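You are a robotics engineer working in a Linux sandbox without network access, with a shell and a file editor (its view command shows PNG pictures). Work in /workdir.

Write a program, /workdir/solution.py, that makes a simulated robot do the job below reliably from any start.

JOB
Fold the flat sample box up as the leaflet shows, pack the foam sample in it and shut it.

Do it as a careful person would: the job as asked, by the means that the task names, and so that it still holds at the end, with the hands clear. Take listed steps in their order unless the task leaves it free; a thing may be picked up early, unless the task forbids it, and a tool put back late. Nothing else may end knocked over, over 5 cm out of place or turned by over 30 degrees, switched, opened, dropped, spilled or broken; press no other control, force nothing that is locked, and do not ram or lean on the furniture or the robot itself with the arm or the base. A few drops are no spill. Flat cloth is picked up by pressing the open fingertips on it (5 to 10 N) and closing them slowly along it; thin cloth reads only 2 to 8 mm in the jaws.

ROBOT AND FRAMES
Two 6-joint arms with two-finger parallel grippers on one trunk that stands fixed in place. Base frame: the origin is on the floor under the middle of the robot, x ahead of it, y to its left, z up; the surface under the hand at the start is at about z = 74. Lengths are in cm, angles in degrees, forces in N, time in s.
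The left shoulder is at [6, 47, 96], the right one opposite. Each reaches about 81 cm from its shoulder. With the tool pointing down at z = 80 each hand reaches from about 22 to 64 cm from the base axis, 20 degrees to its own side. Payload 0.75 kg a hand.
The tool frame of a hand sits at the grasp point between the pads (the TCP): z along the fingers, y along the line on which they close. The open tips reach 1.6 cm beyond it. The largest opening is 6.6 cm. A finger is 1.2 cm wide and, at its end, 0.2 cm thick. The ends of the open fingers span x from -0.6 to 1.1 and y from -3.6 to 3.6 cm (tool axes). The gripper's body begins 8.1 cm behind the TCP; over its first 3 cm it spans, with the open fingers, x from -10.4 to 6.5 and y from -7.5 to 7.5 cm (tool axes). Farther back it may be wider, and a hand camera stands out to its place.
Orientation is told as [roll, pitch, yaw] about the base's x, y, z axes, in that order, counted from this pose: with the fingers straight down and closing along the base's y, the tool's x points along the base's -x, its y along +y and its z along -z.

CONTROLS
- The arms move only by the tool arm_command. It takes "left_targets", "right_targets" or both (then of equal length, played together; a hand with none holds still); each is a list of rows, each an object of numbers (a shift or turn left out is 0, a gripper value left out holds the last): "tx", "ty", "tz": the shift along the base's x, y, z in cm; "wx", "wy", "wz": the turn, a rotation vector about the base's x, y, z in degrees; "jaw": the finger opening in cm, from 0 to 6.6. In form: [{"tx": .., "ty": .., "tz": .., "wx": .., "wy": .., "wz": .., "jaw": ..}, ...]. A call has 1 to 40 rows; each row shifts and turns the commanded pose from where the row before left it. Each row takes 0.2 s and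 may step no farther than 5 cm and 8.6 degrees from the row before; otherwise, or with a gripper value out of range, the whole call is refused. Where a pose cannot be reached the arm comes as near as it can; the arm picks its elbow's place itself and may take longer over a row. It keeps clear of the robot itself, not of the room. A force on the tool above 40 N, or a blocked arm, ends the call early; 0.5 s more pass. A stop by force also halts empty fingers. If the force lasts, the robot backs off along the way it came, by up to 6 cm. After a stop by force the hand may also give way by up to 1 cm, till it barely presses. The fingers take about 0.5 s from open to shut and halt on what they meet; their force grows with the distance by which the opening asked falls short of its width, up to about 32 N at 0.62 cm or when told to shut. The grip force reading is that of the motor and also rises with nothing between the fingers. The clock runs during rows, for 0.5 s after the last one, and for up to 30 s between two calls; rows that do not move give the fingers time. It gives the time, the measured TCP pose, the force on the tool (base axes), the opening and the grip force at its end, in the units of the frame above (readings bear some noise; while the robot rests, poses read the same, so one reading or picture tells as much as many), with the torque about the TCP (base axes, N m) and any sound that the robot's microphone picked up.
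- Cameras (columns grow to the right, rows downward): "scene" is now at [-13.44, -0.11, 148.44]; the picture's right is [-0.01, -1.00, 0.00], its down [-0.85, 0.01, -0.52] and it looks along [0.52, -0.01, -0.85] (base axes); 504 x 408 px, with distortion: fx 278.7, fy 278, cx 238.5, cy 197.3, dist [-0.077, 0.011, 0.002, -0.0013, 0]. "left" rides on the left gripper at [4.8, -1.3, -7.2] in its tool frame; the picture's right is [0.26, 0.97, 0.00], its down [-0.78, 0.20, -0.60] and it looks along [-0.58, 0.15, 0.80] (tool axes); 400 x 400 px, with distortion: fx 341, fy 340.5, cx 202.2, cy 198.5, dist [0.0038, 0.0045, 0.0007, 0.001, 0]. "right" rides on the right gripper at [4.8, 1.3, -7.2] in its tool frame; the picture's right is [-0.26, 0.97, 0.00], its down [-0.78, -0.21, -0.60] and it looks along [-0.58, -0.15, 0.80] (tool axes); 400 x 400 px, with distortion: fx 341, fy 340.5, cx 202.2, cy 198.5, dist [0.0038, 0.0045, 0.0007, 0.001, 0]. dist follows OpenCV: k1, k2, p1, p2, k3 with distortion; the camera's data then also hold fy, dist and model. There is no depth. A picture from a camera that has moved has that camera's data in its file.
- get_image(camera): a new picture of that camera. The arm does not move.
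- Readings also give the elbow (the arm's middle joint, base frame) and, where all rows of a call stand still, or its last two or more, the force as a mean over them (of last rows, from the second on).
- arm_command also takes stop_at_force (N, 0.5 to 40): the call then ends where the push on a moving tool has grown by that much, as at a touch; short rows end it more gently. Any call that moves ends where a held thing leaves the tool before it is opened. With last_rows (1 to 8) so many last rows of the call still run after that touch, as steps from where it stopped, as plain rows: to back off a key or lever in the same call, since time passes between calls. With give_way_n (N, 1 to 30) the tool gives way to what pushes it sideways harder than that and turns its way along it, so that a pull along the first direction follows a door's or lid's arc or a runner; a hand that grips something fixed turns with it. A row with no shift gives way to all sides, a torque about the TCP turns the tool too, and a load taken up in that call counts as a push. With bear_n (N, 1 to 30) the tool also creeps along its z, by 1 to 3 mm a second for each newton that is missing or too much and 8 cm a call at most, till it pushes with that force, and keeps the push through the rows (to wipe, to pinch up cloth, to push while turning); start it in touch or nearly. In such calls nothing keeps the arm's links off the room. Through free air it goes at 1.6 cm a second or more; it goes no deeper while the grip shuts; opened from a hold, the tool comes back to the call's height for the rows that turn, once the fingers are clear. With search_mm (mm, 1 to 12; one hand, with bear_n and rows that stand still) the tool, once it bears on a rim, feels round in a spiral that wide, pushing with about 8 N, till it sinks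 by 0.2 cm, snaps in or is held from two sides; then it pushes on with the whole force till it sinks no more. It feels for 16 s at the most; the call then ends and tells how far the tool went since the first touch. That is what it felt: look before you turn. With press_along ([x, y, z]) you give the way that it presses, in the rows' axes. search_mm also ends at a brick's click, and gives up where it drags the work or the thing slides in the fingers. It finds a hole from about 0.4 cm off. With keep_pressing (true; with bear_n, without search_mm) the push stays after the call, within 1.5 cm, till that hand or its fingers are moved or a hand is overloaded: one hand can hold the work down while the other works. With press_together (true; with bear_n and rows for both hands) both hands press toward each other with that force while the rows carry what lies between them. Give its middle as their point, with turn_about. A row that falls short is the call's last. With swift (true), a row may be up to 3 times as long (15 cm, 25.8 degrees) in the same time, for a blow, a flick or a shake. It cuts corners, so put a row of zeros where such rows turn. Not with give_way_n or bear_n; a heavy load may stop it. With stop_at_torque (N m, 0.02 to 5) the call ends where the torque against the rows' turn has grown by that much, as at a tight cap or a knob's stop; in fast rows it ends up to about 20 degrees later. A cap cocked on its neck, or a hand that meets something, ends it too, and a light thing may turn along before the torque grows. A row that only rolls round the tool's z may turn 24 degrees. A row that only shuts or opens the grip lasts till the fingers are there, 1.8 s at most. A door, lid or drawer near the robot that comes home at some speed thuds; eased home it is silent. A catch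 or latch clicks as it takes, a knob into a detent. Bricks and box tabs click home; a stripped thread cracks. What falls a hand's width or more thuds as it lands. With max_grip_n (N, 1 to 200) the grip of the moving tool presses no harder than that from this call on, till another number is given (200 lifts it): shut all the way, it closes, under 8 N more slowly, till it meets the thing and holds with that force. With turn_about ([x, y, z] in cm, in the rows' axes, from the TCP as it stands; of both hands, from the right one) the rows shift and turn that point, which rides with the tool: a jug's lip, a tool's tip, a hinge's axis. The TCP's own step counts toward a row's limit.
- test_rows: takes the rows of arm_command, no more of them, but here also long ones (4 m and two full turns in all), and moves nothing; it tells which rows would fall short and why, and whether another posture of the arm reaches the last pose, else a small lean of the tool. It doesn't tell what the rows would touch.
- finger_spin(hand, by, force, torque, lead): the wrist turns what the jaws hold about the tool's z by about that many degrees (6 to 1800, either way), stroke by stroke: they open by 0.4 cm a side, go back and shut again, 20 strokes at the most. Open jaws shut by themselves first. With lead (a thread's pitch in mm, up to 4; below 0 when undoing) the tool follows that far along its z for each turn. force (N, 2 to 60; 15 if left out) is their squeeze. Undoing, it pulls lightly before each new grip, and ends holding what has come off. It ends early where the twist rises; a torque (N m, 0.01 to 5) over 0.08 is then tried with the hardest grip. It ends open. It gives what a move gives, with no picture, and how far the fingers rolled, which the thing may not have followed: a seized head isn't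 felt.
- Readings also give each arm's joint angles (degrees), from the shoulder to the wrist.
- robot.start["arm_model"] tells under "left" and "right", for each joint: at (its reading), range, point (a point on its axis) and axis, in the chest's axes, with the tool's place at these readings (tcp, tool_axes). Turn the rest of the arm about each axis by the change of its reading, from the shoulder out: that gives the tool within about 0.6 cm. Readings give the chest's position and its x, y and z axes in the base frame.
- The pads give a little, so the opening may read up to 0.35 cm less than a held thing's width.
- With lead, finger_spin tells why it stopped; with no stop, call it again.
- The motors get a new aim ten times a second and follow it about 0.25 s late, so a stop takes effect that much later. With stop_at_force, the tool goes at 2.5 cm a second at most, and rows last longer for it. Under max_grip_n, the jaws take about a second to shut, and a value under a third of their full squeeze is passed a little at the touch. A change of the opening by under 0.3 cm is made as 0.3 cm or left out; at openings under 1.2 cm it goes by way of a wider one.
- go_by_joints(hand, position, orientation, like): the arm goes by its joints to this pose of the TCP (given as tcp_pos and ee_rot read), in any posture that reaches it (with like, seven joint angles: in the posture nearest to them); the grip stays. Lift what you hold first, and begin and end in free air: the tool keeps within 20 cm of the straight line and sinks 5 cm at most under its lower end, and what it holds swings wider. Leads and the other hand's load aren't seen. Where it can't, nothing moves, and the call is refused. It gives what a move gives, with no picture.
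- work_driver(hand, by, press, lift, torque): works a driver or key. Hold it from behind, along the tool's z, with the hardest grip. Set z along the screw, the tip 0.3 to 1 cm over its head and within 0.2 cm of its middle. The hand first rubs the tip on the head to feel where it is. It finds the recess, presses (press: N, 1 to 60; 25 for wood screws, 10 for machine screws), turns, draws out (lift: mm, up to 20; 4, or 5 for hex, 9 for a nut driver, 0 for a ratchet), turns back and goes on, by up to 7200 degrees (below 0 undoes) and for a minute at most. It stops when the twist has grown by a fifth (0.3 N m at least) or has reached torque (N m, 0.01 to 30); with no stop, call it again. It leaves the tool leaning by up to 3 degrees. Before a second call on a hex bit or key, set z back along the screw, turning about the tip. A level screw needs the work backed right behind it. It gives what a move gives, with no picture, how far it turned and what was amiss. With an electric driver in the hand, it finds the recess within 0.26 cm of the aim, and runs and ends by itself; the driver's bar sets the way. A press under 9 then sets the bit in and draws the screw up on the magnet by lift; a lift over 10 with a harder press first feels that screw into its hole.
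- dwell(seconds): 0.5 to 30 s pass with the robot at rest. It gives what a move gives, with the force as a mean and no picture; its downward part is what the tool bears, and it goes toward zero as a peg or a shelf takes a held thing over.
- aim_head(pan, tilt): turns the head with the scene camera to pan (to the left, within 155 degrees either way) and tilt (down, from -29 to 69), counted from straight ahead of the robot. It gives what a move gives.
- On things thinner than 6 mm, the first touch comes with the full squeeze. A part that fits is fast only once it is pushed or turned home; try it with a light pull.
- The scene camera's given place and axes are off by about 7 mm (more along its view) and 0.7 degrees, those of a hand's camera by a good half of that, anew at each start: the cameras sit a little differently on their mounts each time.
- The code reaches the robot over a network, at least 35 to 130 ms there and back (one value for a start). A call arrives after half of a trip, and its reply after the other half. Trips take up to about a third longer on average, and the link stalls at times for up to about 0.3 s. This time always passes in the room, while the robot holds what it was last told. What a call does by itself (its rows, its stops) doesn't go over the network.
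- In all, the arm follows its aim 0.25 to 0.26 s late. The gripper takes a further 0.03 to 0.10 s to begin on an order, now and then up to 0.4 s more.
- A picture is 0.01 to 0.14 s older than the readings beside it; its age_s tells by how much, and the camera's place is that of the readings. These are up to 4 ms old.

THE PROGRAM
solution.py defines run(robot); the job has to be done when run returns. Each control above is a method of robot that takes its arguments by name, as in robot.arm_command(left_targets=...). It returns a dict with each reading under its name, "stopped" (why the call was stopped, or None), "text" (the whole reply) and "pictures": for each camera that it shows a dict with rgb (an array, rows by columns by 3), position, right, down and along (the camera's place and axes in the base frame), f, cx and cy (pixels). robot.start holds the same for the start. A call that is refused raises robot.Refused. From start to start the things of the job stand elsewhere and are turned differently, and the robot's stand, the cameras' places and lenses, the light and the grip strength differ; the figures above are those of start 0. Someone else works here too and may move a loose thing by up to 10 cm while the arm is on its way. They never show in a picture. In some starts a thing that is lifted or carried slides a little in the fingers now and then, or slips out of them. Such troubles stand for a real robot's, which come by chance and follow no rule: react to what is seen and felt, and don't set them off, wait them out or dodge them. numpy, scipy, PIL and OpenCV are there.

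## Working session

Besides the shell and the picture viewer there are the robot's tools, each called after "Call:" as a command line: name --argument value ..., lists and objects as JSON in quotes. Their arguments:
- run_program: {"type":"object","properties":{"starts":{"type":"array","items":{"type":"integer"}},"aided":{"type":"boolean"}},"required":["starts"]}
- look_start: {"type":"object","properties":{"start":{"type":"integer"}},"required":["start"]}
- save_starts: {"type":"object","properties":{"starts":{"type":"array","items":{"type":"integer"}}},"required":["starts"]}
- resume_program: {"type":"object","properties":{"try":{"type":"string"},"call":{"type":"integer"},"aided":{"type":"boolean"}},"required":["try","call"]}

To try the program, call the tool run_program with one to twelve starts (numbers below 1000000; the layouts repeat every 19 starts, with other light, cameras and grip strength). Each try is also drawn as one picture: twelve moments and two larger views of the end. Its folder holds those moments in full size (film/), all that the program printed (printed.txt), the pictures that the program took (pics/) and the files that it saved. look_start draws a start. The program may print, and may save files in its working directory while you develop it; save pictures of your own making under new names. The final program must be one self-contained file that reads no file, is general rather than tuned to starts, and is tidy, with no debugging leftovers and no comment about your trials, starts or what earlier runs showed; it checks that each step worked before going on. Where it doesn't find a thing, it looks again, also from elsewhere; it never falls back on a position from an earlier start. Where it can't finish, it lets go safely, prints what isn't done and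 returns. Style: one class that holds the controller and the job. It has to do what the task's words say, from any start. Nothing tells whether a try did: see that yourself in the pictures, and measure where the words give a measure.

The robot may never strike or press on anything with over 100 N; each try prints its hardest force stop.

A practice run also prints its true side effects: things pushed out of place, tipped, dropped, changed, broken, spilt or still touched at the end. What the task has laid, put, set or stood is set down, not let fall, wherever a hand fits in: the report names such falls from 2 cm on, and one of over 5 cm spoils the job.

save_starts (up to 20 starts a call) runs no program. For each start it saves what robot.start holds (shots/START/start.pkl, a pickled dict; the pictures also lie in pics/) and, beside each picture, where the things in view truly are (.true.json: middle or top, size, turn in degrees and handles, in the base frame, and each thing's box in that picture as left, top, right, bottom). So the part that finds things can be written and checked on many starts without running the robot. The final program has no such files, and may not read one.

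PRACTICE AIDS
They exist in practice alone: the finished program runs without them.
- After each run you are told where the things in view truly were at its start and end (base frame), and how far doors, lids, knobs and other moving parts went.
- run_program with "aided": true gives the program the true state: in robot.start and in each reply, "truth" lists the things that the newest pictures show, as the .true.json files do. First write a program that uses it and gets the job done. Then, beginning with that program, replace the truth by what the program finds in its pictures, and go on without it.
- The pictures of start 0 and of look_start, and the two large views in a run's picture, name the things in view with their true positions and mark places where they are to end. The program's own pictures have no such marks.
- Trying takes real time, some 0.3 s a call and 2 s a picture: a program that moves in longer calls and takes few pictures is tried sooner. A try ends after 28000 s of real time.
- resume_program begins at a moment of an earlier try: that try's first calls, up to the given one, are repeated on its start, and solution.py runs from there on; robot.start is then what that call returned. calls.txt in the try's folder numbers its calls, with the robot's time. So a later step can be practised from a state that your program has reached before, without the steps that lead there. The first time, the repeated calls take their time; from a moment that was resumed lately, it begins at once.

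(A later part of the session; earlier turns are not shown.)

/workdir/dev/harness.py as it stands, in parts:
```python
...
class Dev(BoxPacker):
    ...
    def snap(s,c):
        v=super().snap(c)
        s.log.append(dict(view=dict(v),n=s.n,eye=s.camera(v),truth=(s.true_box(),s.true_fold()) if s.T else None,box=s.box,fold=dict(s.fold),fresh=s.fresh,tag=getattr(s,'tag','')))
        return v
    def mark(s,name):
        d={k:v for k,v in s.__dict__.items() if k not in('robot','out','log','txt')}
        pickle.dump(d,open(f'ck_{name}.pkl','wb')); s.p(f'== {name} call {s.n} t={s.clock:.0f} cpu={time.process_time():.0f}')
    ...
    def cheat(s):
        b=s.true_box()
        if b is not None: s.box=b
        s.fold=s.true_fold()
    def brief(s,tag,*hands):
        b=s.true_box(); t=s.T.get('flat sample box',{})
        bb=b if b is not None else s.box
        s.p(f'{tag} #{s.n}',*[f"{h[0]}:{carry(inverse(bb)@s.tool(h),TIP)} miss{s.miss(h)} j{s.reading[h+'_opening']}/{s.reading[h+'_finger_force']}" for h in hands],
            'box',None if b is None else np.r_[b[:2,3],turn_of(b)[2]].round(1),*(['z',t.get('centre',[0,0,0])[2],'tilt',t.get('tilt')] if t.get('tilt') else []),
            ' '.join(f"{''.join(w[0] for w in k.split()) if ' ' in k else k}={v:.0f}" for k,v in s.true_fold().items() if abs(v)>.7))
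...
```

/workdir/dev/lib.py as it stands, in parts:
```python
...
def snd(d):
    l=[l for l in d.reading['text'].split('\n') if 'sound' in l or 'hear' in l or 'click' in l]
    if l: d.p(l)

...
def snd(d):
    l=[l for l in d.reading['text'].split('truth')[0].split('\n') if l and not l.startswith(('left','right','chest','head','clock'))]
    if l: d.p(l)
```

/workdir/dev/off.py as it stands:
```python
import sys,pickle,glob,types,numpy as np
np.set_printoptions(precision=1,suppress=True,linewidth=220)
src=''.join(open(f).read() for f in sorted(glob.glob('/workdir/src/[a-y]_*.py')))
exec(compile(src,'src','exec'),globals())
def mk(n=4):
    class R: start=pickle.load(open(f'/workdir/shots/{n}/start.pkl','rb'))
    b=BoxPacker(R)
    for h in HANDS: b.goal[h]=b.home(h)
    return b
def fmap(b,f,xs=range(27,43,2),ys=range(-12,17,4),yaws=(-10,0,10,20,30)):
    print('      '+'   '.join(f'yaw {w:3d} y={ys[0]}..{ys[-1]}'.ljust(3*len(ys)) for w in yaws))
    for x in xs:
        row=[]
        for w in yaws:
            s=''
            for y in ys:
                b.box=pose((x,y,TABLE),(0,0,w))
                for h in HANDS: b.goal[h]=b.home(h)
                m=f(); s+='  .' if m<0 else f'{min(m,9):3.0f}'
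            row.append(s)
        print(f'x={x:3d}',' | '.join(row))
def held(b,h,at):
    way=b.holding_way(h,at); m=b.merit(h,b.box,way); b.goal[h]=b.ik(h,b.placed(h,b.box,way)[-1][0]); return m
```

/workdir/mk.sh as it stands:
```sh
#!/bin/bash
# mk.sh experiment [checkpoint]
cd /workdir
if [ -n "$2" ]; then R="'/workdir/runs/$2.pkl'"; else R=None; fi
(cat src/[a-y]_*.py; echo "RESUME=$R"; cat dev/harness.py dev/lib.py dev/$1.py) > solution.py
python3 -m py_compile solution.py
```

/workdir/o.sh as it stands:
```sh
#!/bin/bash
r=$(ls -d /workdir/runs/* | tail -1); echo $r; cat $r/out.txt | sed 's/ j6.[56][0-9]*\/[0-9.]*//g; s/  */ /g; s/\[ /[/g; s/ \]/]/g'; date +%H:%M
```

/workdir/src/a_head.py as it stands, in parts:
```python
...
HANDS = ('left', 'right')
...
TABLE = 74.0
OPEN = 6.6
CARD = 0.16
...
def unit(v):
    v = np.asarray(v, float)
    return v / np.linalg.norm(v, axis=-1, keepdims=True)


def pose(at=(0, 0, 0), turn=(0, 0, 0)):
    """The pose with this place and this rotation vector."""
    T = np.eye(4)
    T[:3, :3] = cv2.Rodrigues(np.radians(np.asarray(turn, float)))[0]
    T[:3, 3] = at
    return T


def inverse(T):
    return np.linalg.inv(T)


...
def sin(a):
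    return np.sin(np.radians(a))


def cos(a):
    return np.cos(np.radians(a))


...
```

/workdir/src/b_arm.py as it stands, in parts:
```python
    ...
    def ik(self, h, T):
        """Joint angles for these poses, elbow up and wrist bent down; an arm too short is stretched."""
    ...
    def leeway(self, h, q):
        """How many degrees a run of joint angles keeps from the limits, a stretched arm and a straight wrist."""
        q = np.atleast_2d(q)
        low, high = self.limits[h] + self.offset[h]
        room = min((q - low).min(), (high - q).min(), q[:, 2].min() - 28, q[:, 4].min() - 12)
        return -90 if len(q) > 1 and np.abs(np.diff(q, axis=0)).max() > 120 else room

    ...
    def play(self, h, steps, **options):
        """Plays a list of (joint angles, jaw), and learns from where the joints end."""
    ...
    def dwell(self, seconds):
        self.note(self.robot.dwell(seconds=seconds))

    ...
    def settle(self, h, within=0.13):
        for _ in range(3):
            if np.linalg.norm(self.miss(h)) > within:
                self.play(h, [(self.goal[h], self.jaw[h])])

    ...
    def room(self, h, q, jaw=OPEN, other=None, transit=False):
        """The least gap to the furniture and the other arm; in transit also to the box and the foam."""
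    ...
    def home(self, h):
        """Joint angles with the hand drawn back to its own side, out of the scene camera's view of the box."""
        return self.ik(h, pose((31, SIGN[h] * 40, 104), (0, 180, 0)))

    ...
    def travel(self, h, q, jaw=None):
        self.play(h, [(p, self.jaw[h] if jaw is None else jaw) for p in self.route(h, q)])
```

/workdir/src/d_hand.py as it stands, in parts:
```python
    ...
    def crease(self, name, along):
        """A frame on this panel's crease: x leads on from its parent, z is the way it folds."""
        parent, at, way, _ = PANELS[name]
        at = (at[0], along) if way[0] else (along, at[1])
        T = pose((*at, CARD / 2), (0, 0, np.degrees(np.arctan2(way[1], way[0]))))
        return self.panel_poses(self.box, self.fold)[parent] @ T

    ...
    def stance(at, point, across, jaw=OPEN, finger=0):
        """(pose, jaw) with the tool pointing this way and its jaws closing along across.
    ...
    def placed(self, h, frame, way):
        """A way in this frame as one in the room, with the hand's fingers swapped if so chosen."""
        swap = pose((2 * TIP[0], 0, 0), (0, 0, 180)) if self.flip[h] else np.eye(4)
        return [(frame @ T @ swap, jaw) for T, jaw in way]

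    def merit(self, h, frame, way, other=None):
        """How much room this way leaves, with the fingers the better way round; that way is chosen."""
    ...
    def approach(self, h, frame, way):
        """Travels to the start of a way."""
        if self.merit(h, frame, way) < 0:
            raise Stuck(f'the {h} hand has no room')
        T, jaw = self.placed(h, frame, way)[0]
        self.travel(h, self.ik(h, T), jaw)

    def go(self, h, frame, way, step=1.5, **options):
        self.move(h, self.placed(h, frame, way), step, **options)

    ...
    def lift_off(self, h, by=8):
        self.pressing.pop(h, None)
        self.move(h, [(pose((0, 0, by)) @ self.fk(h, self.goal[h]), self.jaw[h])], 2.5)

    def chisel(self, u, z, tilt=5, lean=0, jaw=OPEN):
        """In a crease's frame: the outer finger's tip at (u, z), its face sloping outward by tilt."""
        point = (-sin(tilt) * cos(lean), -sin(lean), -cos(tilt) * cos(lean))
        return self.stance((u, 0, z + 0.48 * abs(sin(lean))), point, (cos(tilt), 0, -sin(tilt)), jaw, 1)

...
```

Call:
resume_program --try "038_start4" --call 259 --aided true

```text
start 4: the program ran to its end; ended at 536 s after 18 calls; force stops 0; side effects: sample box inner is still touched; picture: runs/043_start4/film.png
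truly, at the start (base frame, cm): flat sample box middle [36.2, 4.1, 74.1], turned 10.0 degrees; foam sample middle [36.8, -24.4, 75.7], turned 47.0 degrees; flat sample box inside top [36.2, 4.3, 74.2], turned 10.0 degrees; flat sample box inner wall middle [39.2, -12.8, 74.1], turned to -0.0 degrees (shut 90.0, open 0.0); flat sample box left front ear middle [26.2, -9.5, 74.1], turned to -0.0 degrees (shut 90.0, open 0.0); flat sample box wall top middle [38.7, -10.0, 74.1], turned to -0.0 degrees (shut 90.0, open 0.0); flat sample box front wall middle [38.2, -7.3, 74.1], turned to -0.0 degrees (shut 90.0, open 0.0); flat sample box back wall middle [34.1, 15.5, 74.1], turned to -0.0 degrees (shut 90.0, open 0.0); flat sample box left back ear middle [22.2, 13.3, 74.1], turned to 0.0 degrees (shut 90.0, open 0.0); flat sample box lid middle [32.1, 26.5, 74.1], turned to 0.0 degrees (shut 90.0, open 0.0); flat sample box right back ear middle [46.1, 17.6, 74.1], turned to 0.0 degrees (shut 90.0, open 0.0); flat sample box left side middle [24.2, 2.0, 74.1], turned to 0.0 degrees (shut 90.0, open 0.0); flat sample box left lid wing middle [20.9, 24.9, 74.1], turned to 0.0 degrees (shut 90.0, open 0.0); flat sample box right side middle [48.2, 6.3, 74.1], turned to 0.0 degrees (shut 90.0, open 0.0); flat sample box right front ear middle [50.2, -5.2, 74.1], turned to -0.0 degrees (shut 90.0, open 0.0); flat sample box right lid wing middle [43.2, 28.9, 74.1], turned to 0.0 degrees (shut 90.0, open 0.0)
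truly, at the end (base frame, cm): flat sample box middle [30.3, 2.3, 74.1], turned -5.0 degrees; foam sample middle [47.0, -30.9, 75.7], turned 1.0 degrees; flat sample box inside top [30.3, 2.4, 74.2], turned -5.0 degrees; flat sample box inner wall middle [29.7, -4.8, 77.9], turned to 93.4 degrees (shut 90.0, open 0.0); flat sample box wall top middle [29.6, -6.8, 79.5], turned to 42.8 degrees (shut 90.0, open 0.0); flat sample box front wall middle [29.6, -6.8, 76.7], turned to 86.4 degrees (shut 90.0, open 0.0); flat sample box right front ear middle [36.3, -6.9, 76.7], turned to 89.4 degrees (shut 90.0, open 0.0); flat sample box left side middle [20.7, 3.1, 76.7], turned to 88.8 degrees (shut 90.0, open 0.0); flat sample box right side middle [39.9, 1.5, 76.7], turned to 88.8 degrees (shut 90.0, open 0.0); flat sample box left back ear middle [24.1, 11.4, 76.7], turned to 93.0 degrees (shut 90.0, open 0.0); flat sample box right back ear middle [37.9, 10.7, 76.7], turned to 84.7 degrees (shut 90.0, open 0.0); flat sample box back wall middle [31.2, 13.8, 74.1], turned to 0.0 degrees (shut 90.0, open 0.0); flat sample box lid middle [32.1, 25.0, 74.1], turned to -0.0 degrees (shut 90.0, open 0.0); flat sample box left lid wing middle [20.8, 26.3, 74.1], turned to 0.2 degrees (shut 90.0, open 0.0); flat sample box right lid wing middle [43.4, 24.5, 74.1], turned to 0.4 degrees (shut 90.0, open 0.0); leaflet for the sample box middle [70.5, 5.5, 87.3], turned -93.0 degrees
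truly, parts that move: flat sample box inner wall turns from 90 (shut) to 0 (open) degrees: -0 at the start, -0 to 124.9 on the way, 93.4 at the end; flat sample box left front ear turns from 90 (shut) to 0 (open) degrees: -0 at the start, -0 to -0 on the way, -0 at the end; flat sample box wall top turns from 90 (shut) to 0 (open) degrees: -0 at the start, -0 to 67.9 on the way, 42.8 at the end; flat sample box front wall turns from 90 (shut) to 0 (open) degrees: -0 at the start, -0 to 90.5 on the way, 86.4 at the end; flat sample box back wall turns from 90 (shut) to 0 (open) degrees: -0 at the start, -3.5 to 0.5 on the way, 0 at the end; flat sample box left back ear turns from 90 (shut) to 0 (open) degrees: 0 at the start, 0 to 93 on the way, 93 at the end; flat sample box lid turns from 90 (shut) to 0 (open) degrees: 0 at the start, -1.9 to 0.6 on the way, -0 at the end; flat sample box right back ear turns from 90 (shut) to 0 (open) degrees: 0 at the start, 0 to 84.9 on the way, 84.7 at the end
```

```bash
cd /workdir && ./o.sh
```

```text
/workdir/runs/043_start4
now #260 r:[-0.1 -8.81 2.35] miss[0.15 0.16 -0.15] j0.76/2.1 l:[10.24 -8.85 7.18] miss[-0.18 0.26 -0.38] j0.0/25.4 box [29.9 2.3 -6.7] z 74.3 tilt 1 front=90 top=52 inner=124 fs=88 ffe=88 fbe=85 ns=88 nfe=90 nbe=93
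pinch #262 r:[-0.03 -8.93 2.] miss[-0.02 -0.06 0.2] j0.57/7.1 box [30. 2.7 -6.5] front=90 top=55 inner=125 fs=88 ffe=88 fbe=85 ns=88 nfe=90 nbe=93
touch #267 l:[7.85 -9.31 6.46] miss[0.06 0.27 -0.76] j0.0/25.9 box [30.2 2.7 -7.1] front=90 top=55 inner=125 fs=88 ffe=88 fbe=85 ns=88 nfe=90 nbe=93
[-5.0, 10.4, 3.4]
p1.4 #268 l:[7.73 -9.23 5.79] miss[0.17 0.17 -0.09] j0.0/26.1 box [30.2 2.7 -7.1] front=90 top=55 inner=125 fs=88 ffe=88 fbe=85 ns=88 nfe=90 nbe=93
[-1.1, 5.2, 7.7]
p2.8 #269 l:[7.73 -9.31 5.73] miss[0.18 0.26 -0.03] j0.0/25.5 box [30.2 2.7 -7.1] z 74.2 tilt 1 front=90 top=56 inner=124 back=-1 fs=88 ffe=88 fbe=85 ns=88 nfe=90 nbe=93
[0.0, 3.1, 16.1]
p3.6 #270 l:[7.76 -9.47 5.71] miss[0.13 0.42 -0.01] j0.0/25.5 box [30.3 2.7 -7.5] z 74.4 tilt 2 front=90 top=57 inner=122 back=-3 lid=-1 fs=88 ffe=88 fbe=85 ns=88 nfe=90 nbe=93
[-11.4, 18.1, 18.6]
p4.4 #271 l:[7.78 -9.6 5.63] miss[0.12 0.58 0.07] j0.0/25.4 box [30.4 2.8 -7.9] z 74.7 tilt 4 front=90 top=66 inner=114 back=-3 lid=-2 fs=88 ffe=88 fbe=85 ns=88 nfe=90 nbe=93
[2.9, -0.4, 25.8]
pinch 10 #272 r:[-0.02 -9.06 1.88] miss[-0.15 0.05 0.32] j0.61/9.9 box [30.3 2.7 -7.8] z 74.7 tilt 4 front=90 top=68 inner=113 back=-4 lid=-2 fs=89 ffe=88 fbe=85 ns=89 nfe=90 nbe=93
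pinch 20 #273 r:[-0.03 -9.04 1.88] miss[-0.13 0.19 0.32] j0.57/19.0 box [30.2 2.5 -6.8] z 74.6 tilt 3 front=90 top=68 inner=112 back=-4 lid=-2 fs=89 ffe=88 fbe=85 ns=89 nfe=90 nbe=93
pinch 200 #274 r:[-0.04 -9.03 1.91] miss[-0.14 0.26 0.29] j0.53/32.7 box [30.2 2.5 -6.5] z 74.5 tilt 3 front=90 top=68 inner=113 back=-3 lid=-2 fs=89 ffe=88 fbe=85 ns=89 nfe=90 nbe=93
off #276 box [29.8 3.2 -5.6] z 75.9 tilt 1 front=90 top=64 inner=116 back=-3 lid=-2 fs=89 ffe=90 fbe=85 ns=89 nfe=90 nbe=93
open #277 r:[-0.33 -7.97 3.04] miss[0.28 -0.7 -0.84] j4.03/0.2 box [29.7 2.4 -5.3] front=86 top=43 inner=93 fs=89 ffe=89 fbe=85 ns=89 nfe=90 nbe=93
end 277 536.1
20:59
```

```bash
cd /workdir && cat > dev/x10.py <<'E'
def main(d):
    h='right'; d.snap('scene'); d.cheat(); B=d.box; d.brief('now',h,'left')
    def do(h,tag,w,step=.5,**k):
        d.go(h,B,w,step,**k); d.brief(tag,h); d.p(d.reading[h+'_force']); snd(d)
    g='left'; P=lambda z,x=8.3:d.stance((x,-8.45,z),np.array([0,-sin(25),-cos(25)]),(1,0,0),0)
    del d.pressing[g]
    d.go(g,B,[P(7.2)]); d.settle(g); d.pressing[g]=0; do(g,'touch',[P(5.7)])
    for p in (1.4,2.8,3.6,4.6):
        d.pressing[g]=p; do(g,f'p{p}',[P(5.7)])
    for n in (3,6,12):
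        d.play(h,[(d.goal[h],0)]*5,max_grip_n=n); d.brief(f'pinch {n}',h); snd(d)
    for p in (5.4,6.2):
        d.pressing[g]=p; do(g,f'p{p}',[P(5.7)])
    d.play(h,[(d.goal[h],4)]); d.brief('open',h)
    d.lift_off(g); d.brief('off'); snd(d)
E
./mk.sh x10 038_start4/ck_press
```

```text
(no output)
```

Call:
resume_program --try "038_start4" --call 259 --aided true

```text
start 4: the program ran to its end; ended at 536 s after 17 calls; force stops 0; side effects: none; picture: runs/044_start4/film.png
truly, at the start (base frame, cm): flat sample box middle [36.2, 4.1, 74.1], turned 10.0 degrees; foam sample middle [36.8, -24.4, 75.7], turned 47.0 degrees; flat sample box inside top [36.2, 4.3, 74.2], turned 10.0 degrees; flat sample box inner wall middle [39.2, -12.8, 74.1], turned to -0.0 degrees (shut 90.0, open 0.0); flat sample box left front ear middle [26.2, -9.5, 74.1], turned to -0.0 degrees (shut 90.0, open 0.0); flat sample box wall top middle [38.7, -10.0, 74.1], turned to -0.0 degrees (shut 90.0, open 0.0); flat sample box front wall middle [38.2, -7.3, 74.1], turned to -0.0 degrees (shut 90.0, open 0.0); flat sample box back wall middle [34.1, 15.5, 74.1], turned to -0.0 degrees (shut 90.0, open 0.0); flat sample box left back ear middle [22.2, 13.3, 74.1], turned to 0.0 degrees (shut 90.0, open 0.0); flat sample box lid middle [32.1, 26.5, 74.1], turned to 0.0 degrees (shut 90.0, open 0.0); flat sample box right back ear middle [46.1, 17.6, 74.1], turned to 0.0 degrees (shut 90.0, open 0.0); flat sample box left side middle [24.2, 2.0, 74.1], turned to 0.0 degrees (shut 90.0, open 0.0); flat sample box left lid wing middle [20.9, 24.9, 74.1], turned to 0.0 degrees (shut 90.0, open 0.0); flat sample box right side middle [48.2, 6.3, 74.1], turned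 to 0.0 degrees (shut 90.0, open 0.0); flat sample box right front ear middle [50.2, -5.2, 74.1], turned to -0.0 degrees (shut 90.0, open 0.0); flat sample box right lid wing middle [43.2, 28.9, 74.1], turned to 0.0 degrees (shut 90.0, open 0.0)
truly, at the end (base frame, cm): flat sample box middle [31.0, 2.7, 74.1], turned -9.0 degrees; foam sample middle [47.0, -30.9, 75.7], turned 1.0 degrees; flat sample box inside top [31.0, 2.8, 74.2], turned -9.0 degrees; flat sample box front wall middle [29.6, -6.2, 76.7], turned to 89.5 degrees (shut 90.0, open 0.0); flat sample box inner wall middle [29.7, -5.7, 76.7], turned to 86.8 degrees (shut 90.0, open 0.0); flat sample box wall top middle [29.6, -6.0, 79.3], turned to 92.4 degrees (shut 90.0, open 0.0); flat sample box left side middle [21.5, 4.2, 76.7], turned to 89.5 degrees (shut 90.0, open 0.0); flat sample box right side middle [40.5, 1.1, 76.7], turned to 89.5 degrees (shut 90.0, open 0.0); flat sample box left back ear middle [25.6, 12.2, 76.7], turned to 93.0 degrees (shut 90.0, open 0.0); flat sample box right back ear middle [39.2, 10.4, 76.7], turned to 84.8 degrees (shut 90.0, open 0.0); flat sample box back wall middle [32.9, 14.1, 74.1], turned to -0.0 degrees (shut 90.0, open 0.0); flat sample box lid middle [34.7, 25.2, 74.1], turned to 0.0 degrees (shut 90.0, open 0.0); flat sample box left lid wing middle [23.6, 27.4, 74.1], turned to 0.2 degrees (shut 90.0, open 0.0); leaflet for the sample box middle [70.5, 5.5, 87.3], turned -93.0 degrees; flat sample box right lid wing middle [45.9, 23.7, 74.1], turned to 1.0 degrees (shut 90.0, open 0.0); flat sample box lid flap middle [36.4, 35.8, 74.1], turned to 0.1 degrees (shut 90.0, open 0.0)
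truly, parts that move: flat sample box inner wall turns from 90 (shut) to 0 (open) degrees: -0 at the start, -0 to 124.4 on the way, 86.8 at the end; flat sample box left front ear turns from 90 (shut) to 0 (open) degrees: -0 at the start, -0 to -0 on the way, -0 at the end; flat sample box wall top turns from 90 (shut) to 0 (open) degrees: -0 at the start, -0 to 93 on the way, 92.4 at the end; flat sample box front wall turns from 90 (shut) to 0 (open) degrees: -0 at the start, -0 to 90.4 on the way, 89.5 at the end; flat sample box back wall turns from 90 (shut) to 0 (open) degrees: -0 at the start, -3.2 to 0.6 on the way, -0 at the end; flat sample box left back ear turns from 90 (shut) to 0 (open) degrees: 0 at the start, 0 to 93 on the way, 93 at the end; flat sample box lid turns from 90 (shut) to 0 (open) degrees: 0 at the start, -1.7 to 0.7 on the way, 0 at the end; flat sample box right back ear turns from 90 (shut) to 0 (open) degrees: 0 at the start, 0 to 84.9 on the way, 84.8 at the end
```

```bash
cd /workdir && ./o.sh
```

```text
/workdir/runs/044_start4
now #260 r:[-0.1 -8.81 2.35] miss[0.15 0.16 -0.15] j0.76/2.1 l:[10.24 -8.85 7.18] miss[-0.18 0.26 -0.38] j0.0/25.4 box [29.9 2.3 -6.7] z 74.3 tilt 1 front=90 top=52 inner=124 fs=88 ffe=88 fbe=85 ns=88 nfe=90 nbe=93
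touch #265 l:[8.34 -8.59 6.01] miss[-0.05 0.16 -0.31] j0.0/25.5 box [30. 2.3 -6.8] z 74.4 tilt 1 front=90 top=52 inner=124 fs=88 ffe=88 fbe=85 ns=88 nfe=90 nbe=93
[1.5, -1.5, 3.8]
p1.4 #266 l:[8.42 -8.64 5.52] miss[-0. 0.11 0.18] j0.0/25.3 box [29.9 2.5 -7.] z 74.6 tilt 3 front=90 top=53 inner=124 fs=88 ffe=88 fbe=85 fw=1 ns=88 nfe=90 nbe=93
[2.9, -3.7, 11.0]
p2.8 #267 l:[8.41 -8.58 5.47] miss[0.03 0.12 0.23] j0.0/26.0 box [29.9 2.4 -7.3] z 74.5 tilt 2 front=90 top=61 inner=117 fs=88 ffe=88 fbe=85 fw=1 ns=88 nfe=90 nbe=93
[0.8, 0.5, 17.7]
p3.6 #268 l:[8.31 -8.63 5.34] miss[0.11 0.12 0.36] j0.0/25.7 box [30. 2.5 -7.6] z 74.4 tilt 1 front=90 top=80 inner=99 back=-1 fs=89 ffe=88 fbe=85 fw=1 ns=89 nfe=90 nbe=93
[-6.1, 8.2, 20.3]
p4.6 #269 l:[8.2 -8.71 5.2] miss[0.23 0.2 0.5] j0.0/25.6 box [30. 2.5 -7.9] z 74.4 tilt 2 front=90 top=90 inner=90 back=-2 lid=-1 fs=89 ffe=88 fbe=85 fw=1 ns=89 nfe=90 nbe=93
[-9.1, 14.7, 24.7]
['heard: click, click']
pinch 3 #270 r:[0.17 -8.96 2.22] miss[-0.07 -0.17 -0.02] j0.68/3.7 box [30.4 2.8 -10.1] z 74.3 tilt 1 front=90 top=91 inner=90 back=-2 fs=89 ffe=88 fbe=85 fw=1 ns=89 nfe=90 nbe=93
pinch 6 #271 r:[0.14 -8.97 2.24] miss[-0.1 -0.16 -0.04] j0.68/5.9 box [30.5 2.8 -10.1] z 74.3 tilt 2 front=90 top=91 inner=90 back=-2 lid=-1 fs=89 ffe=88 fbe=85 fw=1 ns=89 nfe=90 nbe=93
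pinch 12 #272 r:[0.12 -9.02 2.21] miss[-0.08 -0.09 -0.01] j0.61/11.8 box [30.4 2.8 -9.8] z 74.3 tilt 2 front=90 top=91 inner=89 back=-2 lid=-1 fs=89 ffe=88 fbe=85 fw=1 ns=89 nfe=90 nbe=93
p5.4 #273 l:[8.23 -8.85 5.18] miss[0.14 0.37 0.52] j0.0/25.6 box [30.4 2.7 -9.8] z 74.6 tilt 3 front=90 top=92 inner=88 back=-3 lid=-2 fs=89 ffe=88 fbe=85 fw=1 ns=89 nfe=90 nbe=93
[-1.1, 2.5, 31.1]
p6.2 #274 l:[8.23 -8.8 5.14] miss[0.16 0.38 0.56] j0.0/25.5 box [30.4 2.7 -9.9] z 74.6 tilt 4 front=90 top=92 inner=88 back=-3 lid=-2 fs=89 ffe=88 fbe=85 fw=1 ns=89 nfe=90 nbe=93
[-3.4, 3.9, 32.5]
open #275 r:[0.17 -9.16 2.15] miss[-0.08 0.12 0.05] j3.95/0.0 box [30.5 2.7 -10.1] z 74.7 tilt 4 front=90 top=93 inner=88 back=-3 lid=-2 fs=89 ffe=88 fbe=85 fw=1 ns=89 nfe=90 nbe=93
off #276 box [30.5 2.7 -10.] front=90 top=92 inner=87 fs=90 ffe=88 fbe=85 fw=1 ns=90 nfe=90 nbe=93
end 276 535.5
21:00
```

```bash
cd /workdir
cat > /tmp/s1.py <<'E'
exec(open('/workdir/dev/off.py').read())
b=mk(4)
def e(a): return np.array([cos(a),sin(a)])
def spot(a,f,r=3.7): return 5.25*e(a)+.5*e(a+f*.3)+r*e(a+f)+CARD/2*e(a+f-90)
def test(xr,lean,hx):
    for h in HANDS: b.goal[h]=b.home(h)
    m0=held(b,'left',(hx,1))
    F=b.crease('front',xr); s=np.sign(F[0,1]*0+ (inverse(b.box)@F)[0,1])
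    L=lean*-s
    def upper(p,t,j): return b.chisel(*(p+j*e(-t)),t,L,j)
    def both(f,a,r):
        p=spot(a,f,r); v=p-3.5*e(a)-(CARD/2,0)
        return upper(p,max(0,np.degrees(np.arctan2(v[1],-v[0]))),np.hypot(v[0],max(v[1],0)))
    w=[upper(spot(a,f,r),55,6.4) for a,f,r in ((35,20,4.6),(62,23,4.6),(88,62,4.55))]+[both(f,a,r) for f,a,r in ((88,83,4.4),(125,86,3.8),(155,88,3.5),(178,90,3.4))]
    m1=b.merit('right',F,w); q=b.ik('right',[T for T,_ in b.placed('right',F,w)]); b.goal['right']=q[-1]
    best=[]
    for xl in (2,4,6,8):
      for ly in (10,20):
        for lx in (-10,0,10):
          pt=unit([-np.tan(np.radians(lx)),-np.tan(np.radians(ly)),-1])
          ww=[b.stance((xl,-8.6,z),pt,(1,0,0),0) for z in (8,5.3)]
          m=b.merit('left',b.box,ww); qq=b.ik('left',[T for T,_ in b.placed('left',b.box,ww)])
          best.append((round(float(m),1),xl,ly,lx,round(float(b.leeway('left',qq))),round(float(b.room('left',qq,0)),1),b.flip['left']))
    return round(float(m0),1),round(float(m1),1),round(float(b.leeway('right',q))),b.flip['right'],b.placed('right',F,w)[-1][0][:3,2],sorted(best)[::-1][:2]
for x0 in (33,36):
  b.box=pose((x0,2,TABLE))
  for xr in (-3,-5):
    for lean in (25,35,45,-25,-35,-45):
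        print(x0,xr,lean,*test(xr,lean,2))
E
python3 /tmp/s1.py
```

```text
33 -3 25 4.2 -30.0 -90 0 [ 0.4  0.  -0.9] [(2.3, 8, 20, 10, 12, 2.5, 1), (2.3, 8, 20, 0, 12, 2.5, 1)]
33 -3 35 4.2 -3.0 1 0 [ 0.6  0.  -0.8] [(3.9, 8, 20, 10, 12, 3.9, 1), (3.9, 8, 20, 0, 12, 3.9, 1)]
33 -3 45 4.2 -3.0 20 0 [ 0.7  0.  -0.7] [(3.9, 8, 20, 10, 12, 5.5, 1), (3.9, 8, 20, 0, 12, 5.5, 1)]
33 -3 -25 4.2 0.3 21 1 [-0.4 -0.  -0.9] [(-2.9, 8, 20, 10, 12, -2.5, 1), (-2.9, 8, 20, 0, 12, -2.5, 1)]
33 -3 -35 4.2 0.3 14 1 [-0.6 -0.  -0.8] [(-3.0, 2, 20, 10, 20, -4.0, 0), (-3.0, 2, 20, 0, 20, -4.0, 0)]
33 -3 -45 4.2 0.9 7 1 [-0.7 -0.  -0.7] [(-2.8, 6, 20, 10, 15, -3.5, 1), (-2.8, 6, 20, 0, 15, -3.5, 1)]
33 -5 25 4.2 -30.0 -90 0 [ 0.4  0.  -0.9] [(3.9, 8, 20, 10, 12, 4.0, 1), (3.9, 8, 20, 0, 12, 4.0, 1)]
33 -5 35 4.2 -3.0 6 0 [ 0.6  0.  -0.8] [(3.9, 8, 20, 10, 12, 5.6, 1), (3.9, 8, 20, 0, 12, 5.6, 1)]
33 -5 45 4.2 -3.0 25 0 [ 0.7  0.  -0.7] [(5.1, 6, 20, 10, 15, 5.5, 1), (5.1, 6, 20, 0, 15, 5.5, 1)]
33 -5 -25 4.2 0.7 23 1 [-0.4 -0.  -0.9] [(-2.0, 8, 20, 10, 12, -2.6, 1), (-2.0, 8, 20, 0, 12, -2.6, 1)]
33 -5 -35 4.2 0.1 17 1 [-0.6 -0.  -0.8] [(-3.2, 2, 20, 10, 21, -3.7, 1), (-3.2, 2, 20, 0, 21, -3.7, 1)]
33 -5 -45 4.2 0.1 10 1 [-0.7 -0.  -0.7] [(-2.8, 4, 20, 10, 18, -3.5, 1), (-2.8, 4, 20, 0, 18, -3.5, 1)]
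36 -3 25 4.2 -30.0 -90 0 [ 0.4  0.  -0.9] [(0.5, 6, 20, 10, 8, 0.9, 0), (0.5, 6, 20, 0, 8, 0.9, 0)]
36 -3 35 4.2 -30.0 -90 0 [ 0.6  0.  -0.8] [(2.2, 6, 20, 10, 10, 2.4, 1), (2.2, 6, 20, 0, 10, 2.4, 1)]
36 -3 45 4.2 -2.0 14 0 [ 0.7  0.  -0.7] [(3.2, 6, 20, 10, 10, 3.8, 1), (3.2, 6, 20, 0, 10, 3.8, 1)]
36 -3 -25 4.2 0.3 17 1 [-0.4 -0.  -0.9] [(-2.9, 8, 20, 10, 0, -2.5, 1), (-2.9, 8, 20, 0, 0, -2.5, 1)]
36 -3 -35 4.2 0.3 10 1 [-0.6 -0.  -0.8] [(-3.0, 2, 20, 10, 17, -4.0, 1), (-3.0, 2, 20, 0, 17, -4.0, 1)]
36 -3 -45 4.2 0.1 0 1 [-0.7 -0.  -0.7] [(-2.8, 6, 20, 10, 10, -3.5, 1), (-2.8, 6, 20, 0, 10, -3.5, 1)]
36 -5 25 4.2 -30.0 -90 0 [ 0.4  0.  -0.9] [(2.3, 6, 20, 10, 10, 2.5, 1), (2.3, 6, 20, 0, 10, 2.5, 1)]
36 -5 35 4.2 -3.0 -1 0 [ 0.6  0.  -0.8] [(3.2, 6, 20, 10, 10, 3.9, 1), (3.2, 6, 20, 0, 10, 3.9, 1)]
36 -5 45 4.2 -3.0 18 0 [ 0.7  0.  -0.7] [(3.8, 4, 20, 10, 14, 3.8, 1), (3.8, 4, 20, 0, 14, 3.8, 1)]
36 -5 -25 4.2 0.7 19 1 [-0.4 -0.  -0.9] [(-2.0, 8, 20, 10, 0, -2.6, 1), (-2.0, 8, 20, 0, 0, -2.6, 1)]
36 -5 -35 4.2 0.1 13 1 [-0.6 -0.  -0.8] [(-3.2, 2, 20, 10, 17, -3.7, 1), (-3.2, 2, 20, 0, 17, -3.7, 1)]
36 -5 -45 4.2 0.1 5 1 [-0.7 -0.  -0.7] [(-2.8, 4, 20, 10, 14, -3.5, 1), (-2.8, 4, 20, 0, 14, -3.5, 1)]
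```

```bash
cd /workdir && cat > dev/x8.py <<'E'
def main(d):
    h='right'; d.cheat(); XR=-4.5; F=d.crease('front',XR); d.p(inverse(d.box)@F)
    def upper(p,t,j,l=0): return d.chisel(*(p+j*e(-t)),t,l,j)
    def both(f,a,r):
        p=spot(a,f,r); v=p-3.5*e(a)-(CARD/2,0)
        return upper(p,max(0,np.degrees(np.arctan2(v[1],-v[0]))),np.hypot(v[0],max(v[1],0)))
    w2=[upper(spot(a,f,r),55,6.4) for a,f,r in ((35,20,4.6),(43,21,4.6),(62,23,4.6),(80,26,4.6),(87,36,4.6),(89,50,4.6),(88,62,4.55))]
    w3=[both(f,a,r) for f,a,r in ((74,85,4.5),(88,83,4.4),(72,80,4.6),(58,80,4.6),(72,81,4.4),(86,82,4.1),(98,83,3.9),(110,84,3.8),(125,86,3.8),(140,87,3.6),(155,88,3.5))]
    S=lambda l,j,z=1.9:d.stance((XR,-8.8,z+.48*sin(l)),np.array([sin(l),0,-cos(l)]),(0,-1,0),j)
    for f in (0,1):
        d.flip[h]=f
        for w,fr in ((w2+w3,F),([S(l,1) for l in (0,10,20,30,40)],d.box)):
            q=d.ik(h,[T for T,_ in d.placed(h,fr,w)]); d.p(f,d.leeway(h,q),[round(float(d.room(h,p)),1) for p in q])
    d.flip[h]=1
    d.go(h,F,w2[:1]); d.go(h,F,w2[1:]+w3[:2],.7); d.brief('88',h); d.dwell(2); d.go(h,F,w3[2:],.7); d.brief('155',h)
    B=d.box
    d.go(h,B,[S(12,1.2),S(25,.8),S(40,.8)],.7); d.brief('lean',h); d.mark('lean')
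    d.lift_off('left'); g='left'; d.brief('alone',h)
    P=lambda z:d.stance((5,-8.6,z),np.array([0,-sin(18),-cos(18)]),(1,0,0),0)
    d.p(d.merit(g,B,[P(9),P(5.3)])); d.approach(g,B,[P(9),P(5.3)]); d.go(g,B,[P(6.6)]); d.settle(g); d.brief('over',g,h); d.snap(g); d.snap('scene')
    for p in (.5,2.5,3.5,4.5,5.2):
        d.pressing[g]=p; d.go(g,B,[P(5.5)],.5); d.brief(f'p{p}',g); d.p(d.reading[g+'_force']); snd(d)
        if 'click' in d.reading['text']: break
    d.lift_off(g); d.travel(g,d.home(g),OPEN); d.go(h,B,[S(40,3),S(40,3,7)]); d.travel(h,d.home(h),OPEN); d.snap('scene'); d.brief('done'); d.cheat(); d.mark('latched')
E
./mk.sh x8 028_start4/ck_half
```

```text
(no output)
```

Call:
resume_program --try "028_start4" --call 222 --aided true

```text
start 4: the program ran to its end; ended at 512 s after 25 calls; force stops 0; side effects: none; picture: runs/045_start4/film.png
truly, at the start (base frame, cm): flat sample box middle [36.2, 4.1, 74.1], turned 10.0 degrees; foam sample middle [36.8, -24.4, 75.7], turned 47.0 degrees; flat sample box inside top [36.2, 4.3, 74.2], turned 10.0 degrees; flat sample box inner wall middle [39.2, -12.8, 74.1], turned to -0.0 degrees (shut 90.0, open 0.0); flat sample box left front ear middle [26.2, -9.5, 74.1], turned to -0.0 degrees (shut 90.0, open 0.0); flat sample box wall top middle [38.7, -10.0, 74.1], turned to -0.0 degrees (shut 90.0, open 0.0); flat sample box front wall middle [38.2, -7.3, 74.1], turned to -0.0 degrees (shut 90.0, open 0.0); flat sample box back wall middle [34.1, 15.5, 74.1], turned to -0.0 degrees (shut 90.0, open 0.0); flat sample box left back ear middle [22.2, 13.3, 74.1], turned to 0.0 degrees (shut 90.0, open 0.0); flat sample box lid middle [32.1, 26.5, 74.1], turned to 0.0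 degrees (shut 90.0, open 0.0); flat sample box right back ear middle [46.1, 17.6, 74.1], turned to 0.0 degrees (shut 90.0, open 0.0); flat sample box left side middle [24.2, 2.0, 74.1], turned to 0.0 degrees (shut 90.0, open 0.0); flat sample box left lid wing middle [20.9, 24.9, 74.1], turned to 0.0 degrees (shut 90.0, open 0.0); flat sample box right side middle [48.2, 6.3, 74.1], turned to 0.0 degrees (shut 90.0, open 0.0); flat sample box right front ear middle [50.2, -5.2, 74.1], turned to -0.0 degrees (shut 90.0, open 0.0); flat sample box right lid wing middle [43.2, 28.9, 74.1], turned to 0.0 degrees (shut 90.0, open 0.0)
truly, at the end (base frame, cm): flat sample box middle [38.4, -0.4, 74.1], turned 2.0 degrees; foam sample middle [47.0, -30.9, 75.7], turned 1.0 degrees; flat sample box inside top [38.4, -0.3, 74.2], turned 2.0 degrees; flat sample box lid flap middle [37.4, 33.1, 74.1], turned to 0.5 degrees (shut 90.0, open 0.0); flat sample box left lid wing middle [26.4, 22.4, 74.1], turned to 0.7 degrees (shut 90.0, open 0.0); flat sample box lid middle [37.7, 22.3, 74.1], turned to 0.0 degrees (shut 90.0, open 0.0); flat sample box wall top middle [38.8, -12.7, 78.4], turned to 35.7 degrees (shut 90.0, open 0.0); flat sample box right lid wing middle [49.0, 23.1, 74.1], turned to 0.1 degrees (shut 90.0, open 0.0); flat sample box inner wall middle [38.8, -10.3, 79.5], turned to 73.9 degrees (shut 90.0, open 0.0); flat sample box front wall middle [38.8, -11.0, 76.1], turned to 50.6 degrees (shut 90.0, open 0.0); flat sample box left back ear middle [31.1, 7.9, 76.9], turned to 93.0 degrees (shut 90.0, open 0.0); flat sample box back wall middle [38.1, 11.1, 74.1], turned to -0.0 degrees (shut 90.0, open 0.0); flat sample box right front ear middle [45.7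, -9.0, 76.9], turned to 87.6 degrees (shut 90.0, open 0.0); flat sample box right back ear middle [45.2, 8.8, 76.9], turned to 84.8 degrees (shut 90.0, open 0.0)
truly, parts that move: flat sample box inner wall turns from 90 (shut) to 0 (open) degrees: -0 at the start, -0 to 124.3 on the way, 73.9 at the end; flat sample box left front ear turns from 90 (shut) to 0 (open) degrees: -0 at the start, -0 to -0 on the way, -0 at the end; flat sample box wall top turns from 90 (shut) to 0 (open) degrees: -0 at the start, -0 to 74.3 on the way, 35.7 at the end; flat sample box front wall turns from 90 (shut) to 0 (open) degrees: -0 at the start, -0 to 91 on the way, 50.6 at the end; flat sample box back wall turns from 90 (shut) to 0 (open) degrees: -0 at the start, -1.7 to 3 on the way, -0 at the end; flat sample box left back ear turns from 90 (shut) to 0 (open) degrees: 0 at the start, 0 to 93.1 on the way, 93 at the end; flat sample box lid turns from 90 (shut) to 0 (open) degrees: 0 at the start, -0.6 to 3.1 on the way, 0 at the end; flat sample box right back ear turns from 90 (shut) to 0 (open) degrees: 0 at the start, 0 to 85.3 on the way, 84.8 at the end
```

```bash
cd /workdir && ./o.sh
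```

```text
/workdir/runs/045_start4
[[0. 1. 0. -4.5]
 [-1. 0. 0. -9.05]
 [0. 0. 1. 0.08]
 [0. 0. 0. 1.]]
0 -90 [3.9, 4.3, 5.2, 5.5, 5.3, 4.8, 4.4, 5.6, 5.5, 5.1, 4.3, 5.1, 5.8, 5.2, 4.2, 2.5, 2.2, 2.2]
0 29.662211864391928 [2.4, 3.0, 0.4, -1.9, -2.9]
1 13.309797599485965 [4.0, 5.0, 6.6, 7.0, 6.6, 5.7, 5.0, 5.8, 5.5, 6.3, 4.8, 6.3, 5.9, 5.2, 4.2, 2.5, 1.9, 1.9]
1 29.79444636167132 [2.1, 3.3, 4.6, 3.6, 2.7]
88 #224 r:[-4.69 -7.33 5.35] miss[0.19 -0.05 -0.31] j5.28/0.4 box [36.3 2. -0.6] front=91 top=14 inner=60 fs=82 ffe=88 fbe=85 ns=82 nfe=90 nbe=93
155 #226 r:[-4.67 -7.8 3.86] miss[0.16 -0.44 -1.26] j2.62/25.8 box [36.3 2. -0.6] front=90 top=14 inner=114 fs=84 ffe=88 fbe=85 ns=85 nfe=90 nbe=93
lean #227 r:[-4.42 -8.82 2.71] miss[-0.08 0.02 -0.5] j0.84/10.6 box [36.3 2. -0.6] front=90 top=54 inner=121 fs=88 ffe=88 fbe=85 ns=88 nfe=90 nbe=93
== lean call 227 t=479 cpu=1
alone #229 r:[-4.42 -8.82 2.28] miss[-0.05 0.16 -0.08] j0.84/1.2 box [36.3 1.9 -0.8] front=90 top=52 inner=124 fs=88 ffe=88 fbe=85 ns=88 nfe=90 nbe=93
2.081880346305245
over #234 l:[5.06 -8.49 6.65] miss[-0.03 -0.09 -0.05] j0.0/23.8 r:[-4.43 -8.83 2.32] miss[-0.04 0.11 -0.11] j0.8/1.9 box [36.2 2. -0.3] front=90 top=52 inner=124 fs=88 ffe=88 fbe=85 ns=88 nfe=90 nbe=93
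p0.5 #237 l:[5.06 -8.61 5.55] miss[-0.03 0. -0.05] j0.0/23.7 box [36.2 2. -0.3] front=90 top=52 inner=124 fs=88 ffe=90 fbe=85 ns=88 nfe=90 nbe=93
[-9.2, 12.3, 4.2]
p2.5 #238 l:[5.1 -8.67 5.51] miss[-0.07 0.16 -0.01] j0.0/23.6 box [36.3 1.9 -0.8] z 74.2 tilt 1 front=90 top=52 inner=124 back=-1 fs=88 ffe=90 fbe=85 ns=88 nfe=90 nbe=93
[-10.8, 16.4, 16.1]
p3.5 #239 l:[5.1 -8.66 5.47] miss[-0.1 0.2 0.03] j0.0/24.1 box [36.4 1.9 -1.1] z 74.2 tilt 1 front=90 top=55 inner=122 back=-1 fs=88 ffe=90 fbe=85 ns=88 nfe=90 nbe=93
[-5.1, 9.3, 20.5]
p4.5 #240 l:[5.05 -8.69 5.33] miss[-0.1 0.22 0.17] j0.0/23.8 box [36.4 1.9 -1.] z 74.3 tilt 1 front=90 top=64 inner=113 back=-2 fs=88 ffe=90 fbe=85 ns=88 nfe=90 nbe=93
[4.8, -3.1, 32.4]
p5.2 #241 l:[5.05 -8.69 5.28] miss[-0.1 0.24 0.22] j0.0/23.4 box [36.4 1.9 -1.1] z 74.3 tilt 1 front=90 top=74 inner=104 back=-2 fs=89 ffe=90 fbe=85 ns=89 nfe=90 nbe=93
[-8.3, 14.0, 30.2]
done #247 box [37.8 -0.5 0.8] front=51 top=36 inner=74 fs=88 ffe=88 fbe=85 ns=88 nfe=90 nbe=93
== latched call 247 t=512 cpu=1
end 247 512.1
21:03
```

```bash
cd /workdir && cat > dev/x10.py <<'E'
def main(d):
    h='right'; XR=-4.5; B=d.box
    S=lambda l,j,z=1.9:d.stance((XR,-8.8,z+.48*sin(l)),np.array([sin(l),0,-cos(l)]),(0,-1,0),j)
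    d.lift_off('left'); g='left'; d.brief('alone',h)
    P=lambda z:d.stance((5,-8.55,z),np.array([0,-sin(18),-cos(18)]),(1,0,0),0)
    d.approach(g,B,[P(9),P(5.3)]); d.go(g,B,[P(6.6)]); d.settle(g); d.brief('over',g,h)
    def ok(): snd(d); return 'click' in d.reading['text']
    def go():
      for p in (.5,3.5,4.5,5.2,6):
        d.pressing[g]=p; d.go(g,B,[P(5.5)],.5); d.brief(f'p{p}',g); d.p(d.reading[g+'_force'])
        if ok(): return
        if p>1:
            d.play(h,[(d.goal[h],1)]*3); d.brief('  open',h)
            if ok(): return
            d.play(h,[(d.goal[h],0)]*6,max_grip_n=4); d.brief('  shut',h)
            if ok(): return
    go()
    d.lift_off(g); d.travel(g,d.home(g),OPEN); d.go(h,B,[S(40,3),S(40,3,7)],max_grip_n=200); d.travel(h,d.home(h),OPEN); d.snap('scene'); d.brief('done'); d.cheat(); d.mark('latched')
E
./mk.sh x10 045_start4/ck_lean
```

```text
(no output)
```

Call:
resume_program --try "045_start4" --call 227 --aided true

```text
start 4: the program ran to its end; ended at 525 s after 26 calls; force stops 0; side effects: none; picture: runs/046_start4/film.png
truly, at the start (base frame, cm): flat sample box middle [36.2, 4.1, 74.1], turned 10.0 degrees; foam sample middle [36.8, -24.4, 75.7], turned 47.0 degrees; flat sample box inside top [36.2, 4.3, 74.2], turned 10.0 degrees; flat sample box inner wall middle [39.2, -12.8, 74.1], turned to -0.0 degrees (shut 90.0, open 0.0); flat sample box left front ear middle [26.2, -9.5, 74.1], turned to -0.0 degrees (shut 90.0, open 0.0); flat sample box wall top middle [38.7, -10.0, 74.1], turned to -0.0 degrees (shut 90.0, open 0.0); flat sample box front wall middle [38.2, -7.3, 74.1], turned to -0.0 degrees (shut 90.0, open 0.0); flat sample box back wall middle [34.1, 15.5, 74.1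], turned to -0.0 degrees (shut 90.0, open 0.0); flat sample box left back ear middle [22.2, 13.3, 74.1], turned to 0.0 degrees (shut 90.0, open 0.0); flat sample box lid middle [32.1, 26.5, 74.1], turned to 0.0 degrees (shut 90.0, open 0.0); flat sample box right back ear middle [46.1, 17.6, 74.1], turned to 0.0 degrees (shut 90.0, open 0.0); flat sample box left side middle [24.2, 2.0, 74.1], turned to 0.0 degrees (shut 90.0, open 0.0); flat sample box left lid wing middle [20.9, 24.9, 74.1], turned to 0.0 degrees (shut 90.0, open 0.0); flat sample box right side middle [48.2, 6.3, 74.1], turned to 0.0 degrees (shut 90.0, open 0.0); flat sample box right front ear middle [50.2, -5.2, 74.1], turned to -0.0 degrees (shut 90.0, open 0.0); flat sample box right lid wing middle [43.2, 28.9, 74.1], turned to 0.0 degrees (shut 90.0, open 0.0)
truly, at the end (base frame, cm): flat sample box middle [36.7, 1.2, 74.1], turned 1.0 degrees; foam sample middle [47.0, -30.9, 75.7], turned 1.0 degrees; flat sample box inside top [36.7, 1.3, 74.2], turned 1.0 degrees; flat sample box lid flap middle [36.2, 34.7, 74.1], turned to 0.2 degrees (shut 90.0, open 0.0); flat sample box lid middle [36.4, 24.0, 74.1], turned to -0.1 degrees (shut 90.0, open 0.0); flat sample box left lid wing middle [25.0, 24.2, 74.1], turned to 0.1 degrees (shut 90.0, open 0.0); flat sample box right lid wing middle [47.7, 24.5, 74.1], turned to 0.1 degrees (shut 90.0, open 0.0); flat sample box inner wall middle [36.8, -8.6, 79.4], turned to 71.7 degrees (shut 90.0, open 0.0); flat sample box left back ear middle [29.5, 9.7, 76.9], turned to 93.0 degrees (shut 90.0, open 0.0); flat sample box back wall middle [36.5, 12.8, 74.1], turned to 0.0 degrees (shut 90.0, open 0.0); flat sample box front wall middle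 [36.8, -9.4, 76.1], turned to 50.6 degrees (shut 90.0, open 0.0); flat sample box right back ear middle [43.6, 10.2, 76.9], turned to 84.9 degrees (shut 90.0, open 0.0)
truly, parts that move: flat sample box inner wall turns from 90 (shut) to 0 (open) degrees: -0 at the start, -0 to 124.3 on the way, 71.7 at the end; flat sample box left front ear turns from 90 (shut) to 0 (open) degrees: -0 at the start, -0 to -0 on the way, -0 at the end; flat sample box wall top turns from 90 (shut) to 0 (open) degrees: -0 at the start, -0 to 76.6 on the way, 40.3 at the end; flat sample box front wall turns from 90 (shut) to 0 (open) degrees: -0 at the start, -0 to 91 on the way, 50.6 at the end; flat sample box back wall turns from 90 (shut) to 0 (open) degrees: -0 at the start, -3.8 to 2.6 on the way, 0 at the end; flat sample box left back ear turns from 90 (shut) to 0 (open) degrees: 0 at the start, 0 to 93.1 on the way, 93 at the end; flat sample box lid turns from 90 (shut) to 0 (open) degrees: 0 at the start, -2.3 to 2.8 on the way, -0.1 at the end; flat sample box right back ear turns from 90 (shut) to 0 (open) degrees: 0 at the start, 0 to 85.3 on the way, 84.9 at the end
```

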